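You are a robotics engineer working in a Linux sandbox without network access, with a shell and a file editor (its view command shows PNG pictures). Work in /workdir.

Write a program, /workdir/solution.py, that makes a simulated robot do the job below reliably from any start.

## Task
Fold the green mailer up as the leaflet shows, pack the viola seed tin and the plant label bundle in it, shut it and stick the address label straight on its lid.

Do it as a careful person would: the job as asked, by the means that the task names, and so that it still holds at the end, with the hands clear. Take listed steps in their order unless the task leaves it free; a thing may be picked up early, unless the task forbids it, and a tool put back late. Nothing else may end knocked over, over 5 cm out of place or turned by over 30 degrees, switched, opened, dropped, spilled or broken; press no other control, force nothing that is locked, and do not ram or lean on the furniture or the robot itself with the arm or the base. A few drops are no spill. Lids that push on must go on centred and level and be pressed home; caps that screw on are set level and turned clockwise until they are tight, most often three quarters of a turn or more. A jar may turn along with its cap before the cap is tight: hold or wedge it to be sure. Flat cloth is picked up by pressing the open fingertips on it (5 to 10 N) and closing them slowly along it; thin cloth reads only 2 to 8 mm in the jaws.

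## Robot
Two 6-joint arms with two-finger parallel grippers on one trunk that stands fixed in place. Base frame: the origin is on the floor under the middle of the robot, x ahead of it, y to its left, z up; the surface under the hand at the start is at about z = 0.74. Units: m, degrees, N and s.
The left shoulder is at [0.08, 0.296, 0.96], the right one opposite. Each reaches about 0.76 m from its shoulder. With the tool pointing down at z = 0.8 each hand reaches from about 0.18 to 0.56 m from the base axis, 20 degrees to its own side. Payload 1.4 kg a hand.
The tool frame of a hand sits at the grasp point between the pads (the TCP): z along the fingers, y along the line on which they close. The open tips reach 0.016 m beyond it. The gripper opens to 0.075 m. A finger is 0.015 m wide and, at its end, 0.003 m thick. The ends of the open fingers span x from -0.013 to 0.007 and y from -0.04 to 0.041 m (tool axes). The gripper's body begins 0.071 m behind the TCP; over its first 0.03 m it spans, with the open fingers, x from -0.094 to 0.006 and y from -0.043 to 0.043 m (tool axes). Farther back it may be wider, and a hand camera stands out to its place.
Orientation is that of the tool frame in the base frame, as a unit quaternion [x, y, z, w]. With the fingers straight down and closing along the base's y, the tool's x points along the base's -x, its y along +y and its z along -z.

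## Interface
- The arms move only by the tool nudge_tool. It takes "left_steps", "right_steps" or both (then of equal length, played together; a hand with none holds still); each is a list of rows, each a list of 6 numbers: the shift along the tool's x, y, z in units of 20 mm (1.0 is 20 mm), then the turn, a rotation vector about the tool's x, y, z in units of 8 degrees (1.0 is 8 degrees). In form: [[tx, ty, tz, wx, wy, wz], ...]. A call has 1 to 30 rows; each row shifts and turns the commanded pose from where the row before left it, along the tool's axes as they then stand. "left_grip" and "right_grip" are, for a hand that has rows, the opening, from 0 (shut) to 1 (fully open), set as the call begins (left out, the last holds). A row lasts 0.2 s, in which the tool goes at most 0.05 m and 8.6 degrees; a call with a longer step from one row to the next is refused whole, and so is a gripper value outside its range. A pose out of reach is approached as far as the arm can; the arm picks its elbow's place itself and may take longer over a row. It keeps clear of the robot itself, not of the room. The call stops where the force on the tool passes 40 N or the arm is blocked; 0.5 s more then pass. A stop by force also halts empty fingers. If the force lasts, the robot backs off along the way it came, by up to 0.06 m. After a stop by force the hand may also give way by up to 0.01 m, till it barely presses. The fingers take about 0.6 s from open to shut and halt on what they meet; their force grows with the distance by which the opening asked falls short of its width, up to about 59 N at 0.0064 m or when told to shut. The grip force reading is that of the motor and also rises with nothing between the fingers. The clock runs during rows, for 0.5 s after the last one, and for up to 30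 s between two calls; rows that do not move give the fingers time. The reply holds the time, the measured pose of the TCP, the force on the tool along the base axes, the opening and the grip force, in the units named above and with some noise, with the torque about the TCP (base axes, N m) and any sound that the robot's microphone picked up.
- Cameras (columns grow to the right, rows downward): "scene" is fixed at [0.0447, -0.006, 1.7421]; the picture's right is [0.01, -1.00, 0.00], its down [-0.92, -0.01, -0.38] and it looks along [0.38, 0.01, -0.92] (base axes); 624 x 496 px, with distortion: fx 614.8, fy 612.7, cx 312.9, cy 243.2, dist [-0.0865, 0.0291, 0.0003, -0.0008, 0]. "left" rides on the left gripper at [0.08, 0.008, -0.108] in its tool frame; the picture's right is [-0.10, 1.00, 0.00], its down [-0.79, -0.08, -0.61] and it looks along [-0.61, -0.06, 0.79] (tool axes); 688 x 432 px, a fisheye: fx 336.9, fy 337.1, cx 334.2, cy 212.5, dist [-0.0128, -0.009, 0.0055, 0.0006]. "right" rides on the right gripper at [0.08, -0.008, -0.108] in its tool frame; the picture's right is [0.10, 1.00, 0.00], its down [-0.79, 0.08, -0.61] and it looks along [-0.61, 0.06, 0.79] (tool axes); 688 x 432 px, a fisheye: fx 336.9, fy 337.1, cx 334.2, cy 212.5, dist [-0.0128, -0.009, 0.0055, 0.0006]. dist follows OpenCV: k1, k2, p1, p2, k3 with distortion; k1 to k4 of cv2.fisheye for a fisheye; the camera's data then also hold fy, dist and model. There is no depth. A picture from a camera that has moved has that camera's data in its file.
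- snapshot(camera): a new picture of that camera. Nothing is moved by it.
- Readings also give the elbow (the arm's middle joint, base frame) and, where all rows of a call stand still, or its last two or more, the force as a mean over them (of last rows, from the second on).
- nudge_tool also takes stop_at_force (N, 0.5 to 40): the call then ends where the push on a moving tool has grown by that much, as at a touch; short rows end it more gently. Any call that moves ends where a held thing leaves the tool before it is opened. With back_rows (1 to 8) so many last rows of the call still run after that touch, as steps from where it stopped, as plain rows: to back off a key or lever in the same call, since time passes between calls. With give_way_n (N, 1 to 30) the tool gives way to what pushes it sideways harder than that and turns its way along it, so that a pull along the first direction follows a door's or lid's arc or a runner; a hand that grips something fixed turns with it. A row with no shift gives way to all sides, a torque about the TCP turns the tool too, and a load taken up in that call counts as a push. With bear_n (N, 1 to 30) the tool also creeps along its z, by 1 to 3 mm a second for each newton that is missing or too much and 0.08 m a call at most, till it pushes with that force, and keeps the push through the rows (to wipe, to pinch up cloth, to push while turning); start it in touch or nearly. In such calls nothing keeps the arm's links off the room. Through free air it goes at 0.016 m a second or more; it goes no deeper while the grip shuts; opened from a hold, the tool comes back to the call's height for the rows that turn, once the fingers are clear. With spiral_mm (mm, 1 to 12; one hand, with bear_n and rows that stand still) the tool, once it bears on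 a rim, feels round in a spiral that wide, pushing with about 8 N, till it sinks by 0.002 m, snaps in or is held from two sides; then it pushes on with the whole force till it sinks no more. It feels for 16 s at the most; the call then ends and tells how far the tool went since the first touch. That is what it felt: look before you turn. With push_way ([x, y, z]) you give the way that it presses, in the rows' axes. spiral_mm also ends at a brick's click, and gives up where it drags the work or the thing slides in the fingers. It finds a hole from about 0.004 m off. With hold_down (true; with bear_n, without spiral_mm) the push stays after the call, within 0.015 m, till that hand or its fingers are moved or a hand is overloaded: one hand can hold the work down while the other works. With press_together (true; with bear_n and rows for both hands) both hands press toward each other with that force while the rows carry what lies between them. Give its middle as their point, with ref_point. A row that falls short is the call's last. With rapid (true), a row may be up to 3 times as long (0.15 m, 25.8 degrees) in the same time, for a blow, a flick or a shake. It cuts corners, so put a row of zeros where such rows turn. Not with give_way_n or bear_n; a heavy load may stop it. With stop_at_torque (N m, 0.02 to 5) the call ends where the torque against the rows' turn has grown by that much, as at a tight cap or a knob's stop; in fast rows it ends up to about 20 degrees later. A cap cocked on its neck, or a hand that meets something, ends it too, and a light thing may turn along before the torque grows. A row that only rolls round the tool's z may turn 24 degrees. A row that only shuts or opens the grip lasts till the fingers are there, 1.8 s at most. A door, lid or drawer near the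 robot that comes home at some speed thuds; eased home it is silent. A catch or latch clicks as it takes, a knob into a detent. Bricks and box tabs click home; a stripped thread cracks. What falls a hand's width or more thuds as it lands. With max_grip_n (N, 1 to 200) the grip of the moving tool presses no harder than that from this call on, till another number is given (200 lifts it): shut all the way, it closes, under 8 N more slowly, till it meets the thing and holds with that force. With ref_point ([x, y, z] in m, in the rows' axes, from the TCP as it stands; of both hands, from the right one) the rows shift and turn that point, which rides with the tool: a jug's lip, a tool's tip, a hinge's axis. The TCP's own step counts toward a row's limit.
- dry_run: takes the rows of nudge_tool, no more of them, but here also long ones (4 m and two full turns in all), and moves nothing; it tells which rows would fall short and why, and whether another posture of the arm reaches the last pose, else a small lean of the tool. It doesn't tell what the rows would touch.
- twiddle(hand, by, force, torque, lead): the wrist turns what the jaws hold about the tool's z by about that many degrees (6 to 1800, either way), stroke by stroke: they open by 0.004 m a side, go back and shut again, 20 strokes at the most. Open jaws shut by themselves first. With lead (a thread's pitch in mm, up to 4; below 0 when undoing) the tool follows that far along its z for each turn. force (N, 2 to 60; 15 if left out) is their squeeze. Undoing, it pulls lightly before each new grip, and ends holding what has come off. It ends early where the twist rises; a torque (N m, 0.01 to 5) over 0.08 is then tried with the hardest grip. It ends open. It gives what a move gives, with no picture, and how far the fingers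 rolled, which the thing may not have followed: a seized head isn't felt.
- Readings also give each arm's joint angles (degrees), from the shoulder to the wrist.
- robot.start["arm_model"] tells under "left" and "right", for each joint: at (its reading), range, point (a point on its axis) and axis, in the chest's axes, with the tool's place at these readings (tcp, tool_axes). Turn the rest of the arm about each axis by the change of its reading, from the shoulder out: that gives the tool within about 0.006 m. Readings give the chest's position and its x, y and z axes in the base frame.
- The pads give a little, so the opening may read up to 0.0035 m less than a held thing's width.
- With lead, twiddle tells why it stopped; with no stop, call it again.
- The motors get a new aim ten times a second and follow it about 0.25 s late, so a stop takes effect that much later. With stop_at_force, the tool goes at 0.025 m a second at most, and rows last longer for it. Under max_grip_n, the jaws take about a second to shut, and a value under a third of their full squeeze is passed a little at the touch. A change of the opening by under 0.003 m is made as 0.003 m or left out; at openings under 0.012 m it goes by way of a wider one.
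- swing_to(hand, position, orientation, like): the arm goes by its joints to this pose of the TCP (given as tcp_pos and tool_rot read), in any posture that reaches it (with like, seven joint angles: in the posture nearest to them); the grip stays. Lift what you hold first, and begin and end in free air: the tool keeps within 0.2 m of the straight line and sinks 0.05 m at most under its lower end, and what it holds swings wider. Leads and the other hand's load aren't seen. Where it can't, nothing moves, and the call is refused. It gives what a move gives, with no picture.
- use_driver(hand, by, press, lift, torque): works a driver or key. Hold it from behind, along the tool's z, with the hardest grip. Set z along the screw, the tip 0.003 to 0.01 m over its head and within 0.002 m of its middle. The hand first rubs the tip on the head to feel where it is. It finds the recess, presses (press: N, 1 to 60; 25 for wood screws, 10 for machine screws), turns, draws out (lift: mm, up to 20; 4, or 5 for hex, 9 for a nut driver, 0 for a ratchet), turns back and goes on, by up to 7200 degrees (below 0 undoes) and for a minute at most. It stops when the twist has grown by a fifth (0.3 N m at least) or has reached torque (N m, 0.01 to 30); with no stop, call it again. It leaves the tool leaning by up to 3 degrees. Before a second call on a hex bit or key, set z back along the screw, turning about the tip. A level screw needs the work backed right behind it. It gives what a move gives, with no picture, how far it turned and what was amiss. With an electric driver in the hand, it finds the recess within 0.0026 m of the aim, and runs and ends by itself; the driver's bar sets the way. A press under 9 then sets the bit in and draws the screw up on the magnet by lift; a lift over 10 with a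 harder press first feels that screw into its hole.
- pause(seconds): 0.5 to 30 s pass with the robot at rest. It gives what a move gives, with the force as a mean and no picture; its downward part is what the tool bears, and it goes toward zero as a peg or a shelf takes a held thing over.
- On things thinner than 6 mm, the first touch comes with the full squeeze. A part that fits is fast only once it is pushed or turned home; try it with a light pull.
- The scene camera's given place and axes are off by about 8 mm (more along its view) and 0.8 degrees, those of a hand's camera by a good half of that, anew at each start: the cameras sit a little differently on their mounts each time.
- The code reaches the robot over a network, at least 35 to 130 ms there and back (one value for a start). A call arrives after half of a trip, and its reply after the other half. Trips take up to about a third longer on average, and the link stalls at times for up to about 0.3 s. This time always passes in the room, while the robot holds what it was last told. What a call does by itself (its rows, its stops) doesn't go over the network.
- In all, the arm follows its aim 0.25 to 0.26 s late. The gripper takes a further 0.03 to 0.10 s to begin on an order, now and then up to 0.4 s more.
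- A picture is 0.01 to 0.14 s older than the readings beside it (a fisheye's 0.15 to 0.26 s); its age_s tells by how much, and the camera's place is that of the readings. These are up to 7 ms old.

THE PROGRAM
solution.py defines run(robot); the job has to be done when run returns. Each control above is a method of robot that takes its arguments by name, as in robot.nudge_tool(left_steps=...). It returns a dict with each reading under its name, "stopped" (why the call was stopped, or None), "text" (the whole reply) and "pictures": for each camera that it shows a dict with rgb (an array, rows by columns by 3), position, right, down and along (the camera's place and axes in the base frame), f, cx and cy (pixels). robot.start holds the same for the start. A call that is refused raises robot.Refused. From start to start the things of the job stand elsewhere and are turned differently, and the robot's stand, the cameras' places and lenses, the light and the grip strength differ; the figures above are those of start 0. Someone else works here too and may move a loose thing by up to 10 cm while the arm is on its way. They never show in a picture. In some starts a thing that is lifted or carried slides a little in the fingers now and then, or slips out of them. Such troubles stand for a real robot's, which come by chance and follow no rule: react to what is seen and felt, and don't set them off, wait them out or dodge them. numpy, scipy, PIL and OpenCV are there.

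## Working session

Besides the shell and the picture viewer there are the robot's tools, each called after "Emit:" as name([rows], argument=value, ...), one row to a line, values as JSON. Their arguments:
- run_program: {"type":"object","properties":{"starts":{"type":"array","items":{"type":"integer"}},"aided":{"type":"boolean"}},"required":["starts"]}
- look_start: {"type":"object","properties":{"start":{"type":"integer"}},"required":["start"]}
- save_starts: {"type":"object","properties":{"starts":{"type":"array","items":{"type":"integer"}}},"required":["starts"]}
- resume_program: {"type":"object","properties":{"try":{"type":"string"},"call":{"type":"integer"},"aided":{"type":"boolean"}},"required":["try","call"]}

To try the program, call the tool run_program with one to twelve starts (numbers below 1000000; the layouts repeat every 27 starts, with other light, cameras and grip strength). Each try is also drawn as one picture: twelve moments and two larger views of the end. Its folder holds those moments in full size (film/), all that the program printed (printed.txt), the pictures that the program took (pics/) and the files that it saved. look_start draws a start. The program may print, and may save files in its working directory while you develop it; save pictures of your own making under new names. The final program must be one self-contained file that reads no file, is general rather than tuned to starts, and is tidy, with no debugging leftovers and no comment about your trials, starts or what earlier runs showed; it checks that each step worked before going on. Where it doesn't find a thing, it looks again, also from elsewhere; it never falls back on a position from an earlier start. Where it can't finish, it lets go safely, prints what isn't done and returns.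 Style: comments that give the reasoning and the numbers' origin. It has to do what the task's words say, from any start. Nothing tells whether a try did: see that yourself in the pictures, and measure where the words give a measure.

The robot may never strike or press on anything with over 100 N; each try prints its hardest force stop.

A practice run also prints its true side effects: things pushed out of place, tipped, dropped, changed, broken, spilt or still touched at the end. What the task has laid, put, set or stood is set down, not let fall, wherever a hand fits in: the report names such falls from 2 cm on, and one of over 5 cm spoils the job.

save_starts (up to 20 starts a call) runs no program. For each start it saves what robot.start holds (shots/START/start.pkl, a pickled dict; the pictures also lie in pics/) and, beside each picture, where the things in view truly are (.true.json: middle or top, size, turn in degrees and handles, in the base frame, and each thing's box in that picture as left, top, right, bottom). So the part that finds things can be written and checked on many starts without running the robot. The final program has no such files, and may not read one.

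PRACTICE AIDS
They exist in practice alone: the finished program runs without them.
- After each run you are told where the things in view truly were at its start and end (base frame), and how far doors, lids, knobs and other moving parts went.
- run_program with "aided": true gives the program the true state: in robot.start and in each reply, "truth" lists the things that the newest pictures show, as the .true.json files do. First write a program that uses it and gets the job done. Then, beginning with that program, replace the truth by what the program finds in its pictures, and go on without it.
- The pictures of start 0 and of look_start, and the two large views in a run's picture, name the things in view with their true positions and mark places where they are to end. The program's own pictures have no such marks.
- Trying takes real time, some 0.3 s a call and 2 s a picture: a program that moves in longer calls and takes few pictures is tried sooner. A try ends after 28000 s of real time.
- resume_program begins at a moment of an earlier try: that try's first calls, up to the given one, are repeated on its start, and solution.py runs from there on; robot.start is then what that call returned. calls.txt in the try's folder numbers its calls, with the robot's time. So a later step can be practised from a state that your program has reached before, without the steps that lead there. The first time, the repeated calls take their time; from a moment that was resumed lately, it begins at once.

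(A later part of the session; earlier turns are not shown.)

View /workdir/v/a.png

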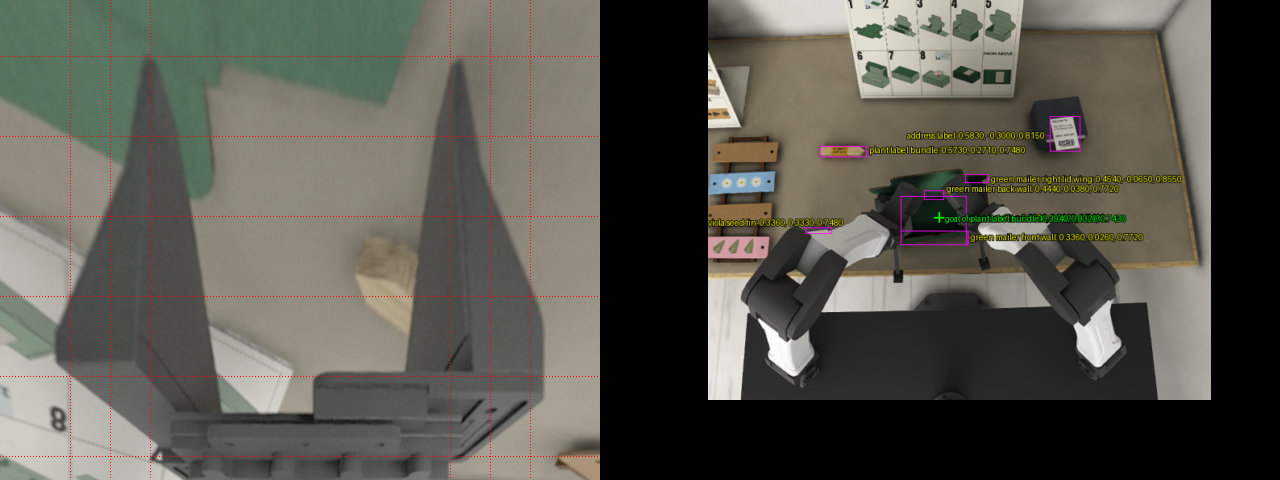

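```bash
cd /workdir && ls && wc -l src/*.py && cat mk.sh && cat src/1_base.py src/3_arm.py
```

```text
__pycache__
box.py
cal1.py
cal2.py
cal3.py
dev.py
exp
fit0.py
fr.py
fr2.py
g1.py
g10.py
g11.py
g12.py
g13.py
g14.py
g15.py
g16.py
g17.py
g2.py
g3.py
g4.py
g5.py
g6.py
g7.py
g8.py
g9.py
geo.py
hand.py
harness.py
last.sh
lg.sh
lib0.py
lib1.py
m1.py
m2.py
m3.py
m4.py
m5.py
main.py
mk.sh
mont.py
pics
pipe.py
runs
shots
show.py
solution.py
src
start0
t1.py
t2.py
t3.py
t4.py
t5.py
tc.py
v
vu.py
  187 src/1_base.py
  212 src/2_vision.py
  166 src/3_arm.py
  265 src/4_rig.py
   19 src/5_watch.py
  287 src/7_fold.py
 1136 total
cat /workdir/src/*.py > /workdir/main.py
"""Fold the green mailer, pack it, shut it and label it.

Lengths are in mm, forces in N and angles in degrees; only joint angles are in radians.

The mailer's frame has its origin under the middle of the floor panel, u toward the lid,
v to the left and z up. Every motion is written once, for the left hand in that frame, and
is mirrored in v for the right hand.
"""
import re
from collections import namedtuple

import cv2
import numpy as np
from scipy.ndimage import map_coordinates
from scipy.optimize import least_squares
from scipy.spatial.transform import Rotation

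X, Y, Z = np.eye(3)
MIRROR = np.diag([1.0, -1.0, 1.0])
DOWN = np.diag([-1.0, 1.0, -1.0])  # fingers down, closing along v, camera toward the robot
TABLE_Z = 740.0


class Trouble(Exception):
    """A step did not go as meant."""


# ---------------------------------------------------------------------------- geometry

def vec(*values):
    return np.array(values, float)


def norm(v):
    return np.linalg.norm(v, axis=-1)


def unit(v):
    v = np.asarray(v, float)
    return v / (norm(v)[..., None] + 1e-12)


def rotation(rotvec):
    x, y, z = rotvec
    angle = np.sqrt(x * x + y * y + z * z) + 1e-12
    k = np.array([[0, -z, y], [z, 0, -x], [-y, x, 0]]) / angle
    return np.eye(3) + np.sin(angle) * k + (1 - np.cos(angle)) * k @ k


def rotvec_of(matrix):
    return Rotation.from_matrix(matrix).as_rotvec()


def about(axis, degrees):
    return rotation(axis * np.radians(degrees))


def flat_frame(x, y, yaw, z=TABLE_Z):
    """Origin and axes of something that lies level."""
    return vec(x, y, z), about(Z, yaw)


def grid(*ticks):
    return np.stack(np.meshgrid(*ticks, indexing='ij'), -1).reshape(-1, len(ticks)).astype(float)


def leaning(along_u, along_v, yaw=0):
    """Tool down, turned by yaw, its fingers then swung toward +u and +v by these angles."""
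    return rotation(np.radians([along_v, -along_u, 0])) @ about(Z, yaw) @ DOWN


def pointing(fingers, closing):
    """Tool with its fingers along one direction, closing as nearly as can be along the other."""
    z = unit(fingers)
    y = unit(closing - z * (closing @ z))
    return np.stack([np.cross(y, z), y, z], 1)


# ---------------------------------------------------------------------------- the mailer

THICKNESS = 2.8
FLOOR_U, FLOOR_V = 53.5, 93.3  # the creases round the floor
LID_U, TUCK_U = 114.2, 218.2  # where lid and tuck flap begin
EAR_V, WING_V = 90.0, 81.7  # where ears and lid wings begin
INNER_V, RIM_V = 161.2, 219.0  # where the inner side wall begins and ends

Panel = namedtuple('Panel', 'parent crease outward outline')


def build_panels():
    """The flat blank, as measured in rectified pictures. The right half's names end in _r."""
    def whole(*left):
        return list(left) + [(u, -v) for u, v in reversed(left)]

    panels = {
        'floor': Panel(None, None, None, whole((FLOOR_U, FLOOR_V), (-FLOOR_U, FLOOR_V))),
        'front': Panel('floor', -FLOOR_U * X, -X, whole((-FLOOR_U, EAR_V), (-113.5, EAR_V))),
        'back': Panel('floor', FLOOR_U * X, X, whole((LID_U, EAR_V), (FLOOR_U, EAR_V))),
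        'lid': Panel('back', LID_U * X, X, whole((TUCK_U, WING_V), (LID_U, WING_V))),
        'tuck': Panel('lid', TUCK_U * X, X, whole((272.4, 58), (267, 72), (254, 77), (TUCK_U, 77))),
    }
    ear = [(56, EAR_V), (111.5, EAR_V), (110, 114), (95.5, 138), (56, 138)]
    sides = {
        'front_ear': ('front', EAR_V, [(-u, v) for u, v in reversed(ear)]),
        'back_ear': ('back', EAR_V, ear),
        'wing': ('lid', WING_V, [(117, WING_V), (210.5, WING_V), (192.5, 133.7), (160, 133.7),
                                 (141.5, 120.5), (125, 103.5), (117.5, 90)]),
        'outer': ('floor', FLOOR_V, [(-54.7, FLOOR_V), (54.7, FLOOR_V), (54.7, 154.3), (-54.7, 154.3)]),
        'top': ('outer', 154.3, [(-50.3, 154.3), (50.3, 154.3), (50.3, INNER_V), (-50.3, INNER_V)]),
        'inner': ('top', INNER_V, [(-50.3, INNER_V), (50.3, INNER_V), (47.5, RIM_V), (-47.5, RIM_V)]),
    }
    for name, (parent, v, outline) in sides.items():
        panels[name] = Panel(parent, v * Y, Y, outline)
        panels[name + '_r'] = Panel(parent + '_r' if parent in sides else parent, -v * Y, -Y,
                                    [(a, -b) for a, b in reversed(outline)])
    return panels


PANELS = build_panels()
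NAMES = list(PANELS)
CREASES = NAMES[1:]


def lineage(name):
    return [] if name is None else lineage(PANELS[name].parent) + [name]


def folded(name, angles):
    """The shift and turn that take a panel from the flat blank to its folded place."""
    panel = PANELS[name]
    if panel.parent is None:
        return np.zeros(3), np.eye(3)
    shift, turn = folded(panel.parent, angles)
    hinge = panel.crease + THICKNESS / 2 * Z
    fold = about(vec(panel.outward[1], -panel.outward[0], 0), angles.get(name, 0))
    return shift + turn @ (hinge - fold @ hinge), turn @ fold


def spot(name, u, v, z=THICKNESS / 2, **angles):
    """Where the blank's point (u, v, z) of that panel is at these crease angles."""
    shift, turn = folded(name, angles)
    return shift + turn @ vec(u, v, z)


def facing(name, **angles):
    """The normal of the panel's inner face."""
    return folded(name, angles)[1][:, 2]


def filling(outline, spacing):
    """Evenly spread points inside an outline."""
    corners = np.array(outline, np.float32)
    ticks = [np.arange(low + spacing / 2, high, spacing) for low, high in zip(corners.min(0), corners.max(0))]
    inside = [p for p in grid(*ticks) if cv2.pointPolygonTest(corners, tuple(p), True) > 3]
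    return np.array([[*p, THICKNESS / 2] for p in inside]).reshape(-1, 3)


class Mailer:
    """Where the mailer lies and how far each crease is folded."""

    # Every outline is padded to eight edges, so that all panels fit in one array.
    EDGES = np.array([[[(*p.outline[(i + k) % len(p.outline)], THICKNESS / 2) for k in (0, 1)]
                       for i in range(8)] for p in PANELS.values()])
    DOTS = [filling(p.outline, 16) for p in PANELS.values()]
    CARRIES = {crease: np.array([crease in lineage(name) for name in NAMES]) for crease in CREASES}

    def __init__(self, pose, angles=None):
        self.pose = np.array(pose, float)  # x, y, yaw
        self.angles = {**dict.fromkeys(CREASES, 0.0), **(angles or {})}
        self.frame = origin, axes = flat_frame(*self.pose)
        places = [folded(name, self.angles) for name in NAMES]
        self.shifts = np.array([origin + axes @ shift for shift, _ in places])
        self.turns = np.array([axes @ turn for _, turn in places])
        self.edges = self.shifts[:, None, None] + np.einsum('pij,pekj->peki', self.turns, self.EDGES)

    def with_angles(self, **angles):
        return Mailer(self.pose, {**self.angles, **angles})

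    def dots(self):
        return np.vstack([shift + dots @ turn.T for shift, turn, dots in zip(self.shifts, self.turns, self.DOTS)])

    def hinge(self, crease):
        i, panel = NAMES.index(crease), PANELS[crease]
        return (self.shifts[i] + self.turns[i] @ (panel.crease + THICKNESS / 2 * Z),
                self.turns[i] @ np.cross(panel.outward, Z))


# ---------------------------------------------------------------------------- the arms

# From robot.start['arm_model']: a turret, three pitch joints, a swing out of the arm's plane
# and a roll. Counted as below, both arms are the same.
SHOULDER, UPPER_ARM, FOREARM, WRIST = 20.0, 264.0, 252.4, 73.9
ELBOW_KINK = np.radians(13.76)  # the elbow's reading when the arm is straight
WRIST_TO_TCP = vec(44, 0, 166.4)
JOINT_LOW = np.radians([-146, -86, 18, -86.5, -86.5, -116.5])
JOINT_HIGH = np.radians([146, 116, 173, 86.5, 86.5, 116.5])
# Measured by pressing on the table and by reversing: the joints' stiffness (N mm a radian), how
# far weight pulls each past its aim and how far friction leaves it behind.
JOINT_STIFFNESS = 1000 * vec(64, 64, 64, 16, 10, 7.7)
JOINT_SAG = np.radians([0, 0.18, 0.22, -0.1, 0, 0])
JOINT_LAG = np.radians([0.23, 0.25, 0.57, 0.58, 0.45, 0.35])
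SHOULDER_LAG = np.radians(0.0008)  # more per mm of lever of elbow, wrist and hand together

TIP = vec(-3, 0, 15.5)  # between the ends of the fingers, in tool axes
OPEN = 75.0


def linkage(q):
    """The TCP, the tool's axes, and a point and the axis of each joint, from the arm's base."""
    turret = rotation(Z * q[0])
    upper, fore, wrist = (turret @ rotation(Y * a) for a in (q[1], q[1] + q[2] - ELBOW_KINK, q[1] + q[2] + q[3]))
    tool = wrist @ rotation(-X * q[4]) @ rotation(Z * q[5])
    points = np.cumsum([0 * X, SHOULDER * turret[:, 0], UPPER_ARM * upper[:, 2], FOREARM * fore[:, 2],
                        WRIST * wrist[:, 2], 0 * X], 0)
    axes = np.array([Z, turret[:, 1], turret[:, 1], turret[:, 1], -wrist[:, 0], tool[:, 2]])
    return points[-1] + tool @ WRIST_TO_TCP, tool, points, axes


def posture(tcp, tool):
    """The inverse of linkage with the elbow up, for one pose or many. Too far a pose gives an
    elbow angle below the straight arm's."""
    centre = tcp - tool @ WRIST_TO_TCP
    turret = np.arctan2(centre[..., 1], centre[..., 0])
    outward = np.stack([np.cos(turret), np.sin(turret), 0 * turret], -1)
    sideways = np.cross(Z, outward)
    x, y, z = np.moveaxis(tool, -1, 0)
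    pitch = np.arctan2((z * outward).sum(-1), z[..., 2]) % (2 * np.pi)
    swing = np.arcsin(np.clip((z * sideways).sum(-1), -1, 1))
    swing_axis = -np.cos(pitch)[..., None] * outward + np.sin(pitch)[..., None] * Z
    roll = np.arctan2((y * swing_axis).sum(-1), -(x * swing_axis).sum(-1))
    out, up = norm(centre[..., :2]) - SHOULDER - WRIST * np.sin(pitch), centre[..., 2] - WRIST * np.cos(pitch)
    cosine = (out ** 2 + up ** 2 - UPPER_ARM ** 2 - FOREARM ** 2) / (2 * UPPER_ARM * FOREARM)
    bend = np.arccos(np.clip(cosine, -1, 1))
    shoulder = np.arctan2(out, up) - np.arctan2(FOREARM * np.sin(bend), UPPER_ARM + FOREARM * np.cos(bend))
    elbow = bend + ELBOW_KINK
    return np.stack([turret, shoulder, elbow - 2 * np.maximum(cosine - 1, 0), pitch - shoulder - elbow, swing, roll], -1)


# A step of a path: the fingertips' place, the tool's axes, the force they are to exert and the
# number of rows. What is left out stays as it was.
To = namedtuple('To', 'point turn push rows', defaults=(None,) * 4)


class Arm:
    """One arm: its calibration, its readings, and the commands that get its fingertips to a place."""

    # Spreads of the calibration's unknowns, from the robot's description: six joint offsets,
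    # then shift and turn of the arm's base and of the camera on its mount (mm and radians).
    DOUBT = np.repeat([0.05, 0.05, 5, 0.015, 4, 0.01], 3)

    def __init__(self, name, start):
        self.name, self.suffix = name, '' if name == 'left' else '_r'
        self.mirror = np.eye(3) if name == 'left' else MIRROR
        joints = 1000 * (np.array(start['arm_model'][name]['point']) + start['chest position'])
        self.base = vec(*joints[0, :2], joints[1, 2])
        self.errors = np.zeros(18)
        self.read(start)
        tcp, tool = self.reading
        eye, axes = Picture(start['pictures'][name], np.ones(3)).told
        self.mount = tool.T @ (eye - tcp), tool.T @ axes
        self.resync()

    def own(self, name):
        """The panel of that name on this arm's side."""
        return name + self.suffix if name + self.suffix in PANELS else name

    def read(self, reply):
        self.reading = (1000 * np.array(reply[self.name + '_tcp_pos']),
                        Rotation.from_quat(reply[self.name + '_tool_rot']).as_matrix())
        self.q = posture(self.reading[0] - self.base, self.reading[1])
        self.force = np.array(reply[self.name + '_force'])
        self.gap = 1000 * reply[self.name + '_finger_gap']

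    def resync(self, sent=None):
        """Aim at where the hand is. After a stop the robot's command is that pose too."""
        self.sent, self.aim_q, self.aim = sent or self.reading, self.q, self.true_pose(self.q)
        self.push, self.heading = np.zeros(3), np.zeros(6)

    def told_pose(self, q):
        tcp, tool = linkage(q)[:2]
        return self.base + tcp, tool

    def true_pose(self, q, errors=None):
        errors = self.errors if errors is None else errors
        tcp, tool = linkage(q + errors[:6])[:2]
        tilt = rotation(errors[9:12])
        return self.base + errors[6:9] + tilt @ tcp, tilt @ tool

    def true_camera(self, q, errors=None):
        errors = self.errors if errors is None else errors
        tcp, tool = self.true_pose(q, errors)
        return tcp + tool @ (self.mount[0] + errors[12:15]), tool @ rotation(errors[15:]) @ self.mount[1]

    def joints_of(self, picture):
        """The joints' readings at a picture, which follow from its camera's told place."""
        tool = picture.told[1] @ self.mount[1].T
        return posture(picture.told[0] - tool @ self.mount[0] - self.base, tool)

    def joints_for(self, tcp, tool):
        tilt = rotation(self.errors[9:12])
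        return posture((tcp - self.base - self.errors[6:9]) @ tilt, tilt.T @ tool) - self.errors[:6]

    def solve(self, point, tool, tip):
        """Joints that put the tip on the point. Beyond their range the tool's attitude gives way."""
        q = self.joints_for(point - tool @ tip, tool)
        if (q > JOINT_LOW).all() and (q < JOINT_HIGH).all():
            return q

        def misses(q):
            tcp, turned = self.true_pose(q)
            return np.r_[tcp + turned @ tip - point, 10 * rotvec_of(turned @ tool.T)]

        best = least_squares(misses, np.clip(q, JOINT_LOW + 0.01, JOINT_HIGH - 0.01), bounds=(JOINT_LOW, JOINT_HIGH),
                             ftol=1e-4)
        if norm(best.fun[:3]) > 5:
            raise Trouble(f'the {self.name} hand cannot reach that far')
        return best.x

    def command(self, q, push, tip):
        """The pose to ask for so that the soft joints come to rest at q and exert that push."""
        self.heading = np.clip(self.heading + (q - self.aim_q) / np.radians(0.15), -1, 1)
        self.aim_q = q
        tcp, tool, points, axes = linkage(q + self.errors[:6])
        torques = (np.cross(axes, tcp + tool @ tip - points) @ push)
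        levers = norm(np.array([points[2], points[3], tcp - tool @ vec(44, 0, 100)])[:, :2] - points[1, :2]).sum()
        lag = JOINT_LAG + np.eye(6)[1] * SHOULDER_LAG * levers
        return self.told_pose(np.clip(q - JOINT_SAG + lag * self.heading + torques / JOINT_STIFFNESS,
                                      JOINT_LOW - 0.015, JOINT_HIGH + 0.015))

    def plan(self, steps, frame, tip, stride):
        """One command a row. The tip goes straight; the attitude goes the way of the joints."""
        (origin, axes), tip, commands = frame, self.mirror @ tip, []
        axes = axes @ self.mirror
        for step in steps:
            start, q0, push0 = self.aim[0] + self.aim[1] @ tip, self.aim_q, self.push
            end = start if step.point is None else origin + axes @ step.point
            tool = self.aim[1] if step.turn is None else axes @ step.turn @ self.mirror
            push = push0 if step.push is None else axes @ (step.push * np.ones(3))
            q1 = self.solve(end, tool, tip)
            rows = step.rows or int(np.ceil(max(norm(end - start) / stride, np.degrees(abs(q1 - q0).max()) / 8,
                                                norm(rotvec_of(tool @ self.aim[1].T)) / np.radians(6.5),
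                                                norm(push - push0) / 5, 1) - 1e-6))
            for t in np.arange(1, rows + 1) / rows:
                q = q1 if t == 1 else self.solve(start + t * (end - start), self.true_pose(q0 + t * (q1 - q0))[1], tip)
                commands.append(self.command(q, push0 + t * (push - push0), tip))
            self.aim, self.push = (end - tool @ tip, tool), push
        return commands

    def local(self, pose, frame, tip):
        axes = frame[1] @ self.mirror
        return (pose[0] + pose[1] @ self.mirror @ tip - frame[0]) @ axes, axes.T @ pose[1] @ self.mirror
```

```bash
cd /workdir && cat src/4_rig.py src/5_watch.py
```

```text
# ---------------------------------------------------------------------------- moving and looking

class Lost(Trouble):
    """What the fingers carried has left them."""


class Rig:
    """The two arms and three cameras, and what is known of the mailer."""

    def __init__(self, robot):
        self.robot = robot
        self.left, self.right = self.arms = Arm('left', robot.start), Arm('right', robot.start)
        self.scene_error = np.zeros(6)
        self.table_colours = {}
        self.mailer = None
        self.sounds = ''

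    def call(self, control, **arguments):
        try:
            reply = getattr(self.robot, control)(**arguments)
        except self.robot.Refused as refusal:
            raise Trouble(f'{control} was refused: {refusal}') from refusal
        if 'left_tcp_pos' in reply:
            for arm in self.arms:
                arm.read(reply)
            self.sounds += ' '.join(re.findall('heard: (.*)', reply['text'])) + ' '
        return reply

    def other(self, arm):
        return self.right if arm is self.left else self.left

    def settle(self, arm):
        """Rows are relative, so the robot's command has to be known: this sets it to where the hand is."""
        arm.resync()
        self.call('swing_to', hand=arm.name, position=(arm.sent[0] / 1000).tolist(),
                  orientation=Rotation.from_matrix(arm.sent[1]).as_quat().tolist())

    def move(self, paths, frame=None, tip=TIP, stride=20, gap=None, squeeze=200, still=0, carrying=False):
        """Play a path for one arm or for both, in the mailer's frame unless another is given."""
        plans = {arm: arm.plan(steps or [To()], frame or self.mailer.frame, tip, stride) for arm, steps in paths.items()}
        length = max(map(len, plans.values())) + still
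        queue = [{arm: plan[min(i, len(plan) - 1)] for arm, plan in plans.items()} for i in range(length)]
        options = {} if gap is None else {arm.name + '_grip': gap / OPEN for arm in paths}
        # Lifting the limit on the squeeze while opening jerks what is held, so it is only set to close.
        if gap is not None and all(gap <= max(arm.gap, 0) for arm in paths):
            options['max_grip_n'] = squeeze
        interruptions = 0
        while queue:
            rows, sources = self.rows_for(queue)
            reply = self.call('nudge_tool', **options, **{arm.name + '_steps': rows[arm] for arm in rows})
            options, stop = {}, reply['stopped']
            short = re.search(r'out of reach.*?row (\d+).*?short by ([\d.]+) m and ([\d.]+) deg', reply['text'])
            interruptions += bool(stop or short)
            if stop and 'left the tool' in reply['text'] and not carrying and interruptions < 5:
                # Card that shifts in the jaws counts as lost and stops the call. That takes the
                # push out of both hands, so both are sent their commands again.
                row = int(re.search(r'stopped in row (\d+)', reply['text']).group(1))
                queue = [{**{arm: arm.sent for arm in self.arms}, **entry}
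                         for entry in queue[sources[min(row, len(sources)) - 1]:]]
                for arm in self.arms:
                    arm.sent = arm.reading
            elif stop:
                for arm in self.arms:
                    arm.resync()
                raise (Lost if 'left the tool' in reply['text'] else Trouble)(f'a move stopped: {stop}')
            elif short:
                # A row that falls short ends the call, and the command stays where that row got to.
                done = sources[int(short.group(1)) - 1]
                for arm in rows:
                    arm.sent = queue[done][arm]
                if float(short.group(2)) > 0.002 or float(short.group(3)) > 4 or interruptions >= 5:
                    for arm in rows:
                        arm.resync(arm.sent)
                    raise Trouble('a move fell short')
                queue = queue[done + 1:]
            else:
                queue = queue[sources[-1] + 1:]

    @staticmethod
    def rows_for(queue):
        """As much of the queue as fits in one call, and the entry that each row comes from."""
        rows, sources = {arm: [] for arm in queue[0]}, []
        for i, entry in enumerate(queue):
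            changes = {arm: (tcp - arm.sent[0], rotvec_of(arm.sent[1].T @ tool)) for arm, (tcp, tool) in entry.items()}
            # A row may go 50 mm and 8.6 degrees, and a call may have 30 rows.
            count = 1 + int(max(max(norm(shift) / 49, np.degrees(norm(turn)) / 8.5) for shift, turn in changes.values()))
            if len(sources) + count > 30:
                break
            for arm, (shift, turn) in changes.items():
                for k in range(count):
                    axes = arm.sent[1] @ rotation(turn * k / count)
                    rows[arm].append((np.r_[shift @ axes / 20, np.degrees(turn) / 8] / count).tolist())
                arm.sent = entry[arm]
            sources += [i] * count
        return rows, sources

    def go(self, arm, *steps, **options):
        self.move({arm: steps}, **options)

    def pinch(self, arm, squeeze):
        self.go(arm, gap=0, squeeze=squeeze, still=5)  # the jaws take a second under a limit

    def wait(self, seconds):
        self.call('pause', seconds=seconds)

    def at(self, arm, tip=TIP, frame=None):
        """Where the fingertips are, in the arm's own mirrored frame."""
        return arm.local(arm.true_pose(arm.q), frame or self.mailer.frame, tip)[0]

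    def aimed_at(self, arm, tip=TIP, frame=None):
        return arm.local(arm.aim, frame or self.mailer.frame, tip)[0]

    def picture(self, camera, shot=None):
        picture = Picture(shot or self.call('snapshot', camera=camera)['pictures'][camera], self.table_colours.get(camera))
        picture.arm = {arm.name: arm for arm in self.arms}.get(camera)
        self.place_camera(picture)
        return picture

    def camera_of(self, picture, errors):
        if picture.arm:
            return picture.arm.true_camera(picture.arm.joints_of(picture), errors)
        return picture.told[0] + errors[:3], rotation(errors[3:]) @ picture.told[1]

    def place_camera(self, picture):
        picture.eye, picture.axes = self.camera_of(picture, picture.arm.errors if picture.arm else self.scene_error)

    # ------------------------------------------------------------------------ calibration

    def park(self, *arms):
        """Out to the side and above everything on the table."""
        self.move({arm: [To(vec(260, 340, 190), leaning(5, 0))] for arm in arms}, frame=flat_frame(0, 0, 0), stride=45)

    def find_blank(self):
        """From the scene camera, and once more with the arms out of its way if that is unclear."""
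        for attempt in range(3):
            try:
                picture = self.picture('scene')
                poses = grid(np.arange(180, 580, 14), np.arange(-320, 321, 14), np.arange(-55, 56, 5))
                mailer, score = search_pose(Mailer((0, 0, 0)), [picture], poses)
                if score > 0.45:
                    self.mailer = fit_mailer(mailer, [picture], (20, 20, 8), {}, (0.1, 0.01), (20, 12, 8, 5, 3), True).mailer
                    return picture
            except Trouble:
                pass
            self.move({arm: [To(vec(260 - 60 * attempt, 380 + 50 * attempt, 200), leaning(5, 10))] for arm in self.arms},
                      frame=flat_frame(0, 0, 0), stride=45)
        raise Trouble('the flat mailer was not found')

    def camera_slopes(self, arm, q):
        """How the hand camera's place depends on the calibration's unknowns, each scaled by its spread."""
        eye, axes = arm.true_camera(q)
        moved = [arm.true_camera(q, arm.errors + 0.01 * change) for change in np.diag(Arm.DOUBT)]
        return 100 * np.array([np.r_[e - eye, 250 * rotvec_of(a @ axes.T)] for e, a in moved]).T

    def calibration_postures(self, arm, lens, count=11):
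        """Postures that see much of the blank's outline and together tell most about the arm."""
        rng, (origin, axes) = np.random.default_rng(0), self.mailer.frame
        corners = self.mailer.edges[:, :, 0].reshape(-1, 3)
        corners = corners[norm(corners - origin) > 120]
        candidates = []
        for _ in range(3000):
            tool = leaning(rng.uniform(-10, 45), rng.uniform(-50, 20), rng.uniform(-120, 120))
            tool = axes @ arm.mirror @ tool @ arm.mirror
            q = arm.joints_for(origin + axes @ arm.mirror @ rng.uniform((-60, -30, 110), (130, 130, 170)), tool)
            if tool[2, 2] > -0.6 or min((q - JOINT_LOW).min(), (JOINT_HIGH - q).min()) < 0.2:
                continue
            lens.eye, lens.axes = arm.true_camera(q)
            pixels = lens.pixels(corners)
            # The hand fills the picture's lower part, and the chest plate reaches out to x = 110.
            seen = (abs(pixels[:, 0] - lens.middle[0]) < 290) & (pixels[:, 1] > 20) & (pixels[:, 1] < 300)
            if seen.mean() > 0.6 and min(lens.eye[0], arm.true_pose(q)[0][0] - 130 * tool[0, 2]) > 215 and len(candidates) < 120:
                candidates.append((q, self.camera_slopes(arm, q)))
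        chosen, known = [], np.eye(18)
        while candidates and len(chosen) < count:
            q, slopes = candidates.pop(np.argmax([np.linalg.slogdet(known + s.T @ s)[1] for _, s in candidates]))
            known += slopes.T @ slopes
            chosen.append(q)
        route = [arm.q]
        while chosen:
            route.append(chosen.pop(np.argmin([abs(q - route[-1]).max() for q in chosen])))
        return route[1:]

    def sight(self, picture, doubt):
        """The camera's place in the blank's frame as this picture tells it, and its weights; or None."""
        self.place_camera(picture)
        reaches = [r for r in (40, 30, 20, 14, 10, 7, 5, 3, 2, 2) if r <= 8 * doubt]
        fit = fit_mailer(self.mailer, [picture], (1e-3,) * 3, {}, (4 * doubt, doubt), reaches, True)
        eye, axes = picture.eye + fit.cameras[0, :3], rotation(np.radians(fit.cameras[0, 3:])) @ picture.axes
        match = match_edges(self.mailer, picture, eye, axes)
        fits = (abs(match.gap) < 2 * edge_noise(match, picture))[match.firm]
        if fits.sum() < 120 or fits.mean() < 0.7:
            return None
        # A hand rests about 0.6 mm and 0.15 degrees off any calibration.
        spread = np.linalg.inv(fit.weight[3:, 3:]) + np.diag(np.repeat([0.6, 0.15], 3) ** 2) * (picture.arm is not None)
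        origin, turn = self.mailer.frame
        return picture, (eye - origin) @ turn, turn.T @ axes, np.linalg.cholesky(np.linalg.inv(spread)).T

    def adjust(self, sights):
        """The errors of both arms and of the scene camera, and the blank's pose, that fit all sights."""
        doubt = np.r_[Arm.DOUBT, Arm.DOUBT, np.repeat([10, 0.012], 3), 100, 100, 20]
        slots = {self.left: slice(0, 18), self.right: slice(18, 36), None: slice(36, 42)}
        centre = np.r_[np.zeros(42), self.mailer.pose]
        unknowns = np.r_[self.left.errors, self.right.errors, self.scene_error, self.mailer.pose]

        def miss(sight, values):
            picture, eye, axes, weights = sight
            origin, turn = flat_frame(*values[42:])
            expected = self.camera_of(picture, values[slots[picture.arm]])
            return weights @ np.r_[expected[0] - origin - turn @ eye, np.degrees(rotvec_of(expected[1] @ (turn @ axes).T))]

        for round_ in range(3):
            weight, pull = np.eye(45), (unknowns - centre) / doubt
            for sight in sights:
                now, slope = miss(sight, unknowns), np.zeros((6, 45))
                for k in np.r_[slots[sight[0].arm], 42:45]:
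                    slope[:, k] = 1000 * (miss(sight, unknowns + np.eye(45)[k] * doubt / 1000) - now)
                trust = 1 / (1 + now @ now / 30) if round_ else 1
                weight += trust * slope.T @ slope
                pull += trust * slope.T @ now
            unknowns -= doubt * np.linalg.solve(weight, pull)
        self.left.errors, self.right.errors, self.scene_error = (unknowns[s] for s in slots.values())
        self.mailer = Mailer(unknowns[42:])
        return np.array([norm(miss(sight, unknowns)) for sight in sights])

    def calibrate(self):
        """The hands are some degrees and so a centimetre or two from where they read. The flat
        blank is a target of known shape: each hand looks at it from many postures."""
        for arm in self.arms:
            self.settle(arm)
        for _ in range(3):
            pictures = [self.find_blank()]
            self.table_colours['scene'] = pictures[0].table_colour
            self.park(*self.arms)
            pictures.append(self.picture('scene'))
            sights = list(filter(None, [self.sight(p, 5) for p in pictures]))
            for arm in self.arms:
                lens = Picture(self.robot.start['pictures'][arm.name], np.ones(3))
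                for i, q in enumerate(self.calibration_postures(arm, lens)):
                    # By the joints' readings, so that the path does not change as the calibration grows.
                    arm.aim = arm.true_pose(arm.aim_q)
                    tcp, tool = arm.true_pose(q)
                    self.go(arm, To(arm.mirror @ tcp, arm.mirror @ tool @ arm.mirror), frame=flat_frame(0, 0, 0, 0),
                            tip=0 * TIP, stride=45, gap=OPEN, still=1)
                    pictures.append(self.picture(arm.name))
                    sights += filter(None, [self.sight(pictures[-1], 5)])
                    if i in (0, 3):
                        self.adjust(sights)
                self.table_colours[arm.name] = np.median([p.table_colour for p in pictures if p.arm is arm], 0)
                arm.aim = arm.true_pose(arm.aim_q)
                self.park(arm)
                pictures.append(self.picture('scene'))
                self.adjust(sights)
            sights = list(filter(None, [self.sight(p, 1) for p in pictures]))
            misses = self.adjust(sights)
            for arm in self.arms:
                arm.aim = arm.true_pose(arm.aim_q)
            for picture in pictures:
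                self.place_camera(picture)
            # Sights that disagree mean that the blank was moved meanwhile.
            agreeing = [sight[0].arm for sight, miss in zip(sights, misses) if miss < 7]
            if min(map(agreeing.count, self.arms)) >= 8 and agreeing.count(None) >= 3:
                return pictures
        raise Trouble('the arms could not be calibrated on the blank')


# ---------------------------------------------------------------------------- following the mailer

class Watcher(Rig):
    """Keeps the mailer's pose and crease angles up to date."""

    def angles(self, arm):
        """The crease angles, with this arm's side under the left side's names."""
        return {name: self.mailer.angles[arm.own(name)] for name in CREASES if not name.endswith('_r')}

    def look(self, arm=None, **spans):
        """Refit the mailer to new pictures; spans say where the creases just worked on may now be."""
        pictures = [self.picture(camera) for camera in ('scene', 'left', 'right')]
        self.mailer = self.track(pictures, {(arm or self.left).own(name): span for name, span in spans.items()})
        return self.angles(arm or self.left)

    def track(self, pictures, spans):
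        return self.mailer
```

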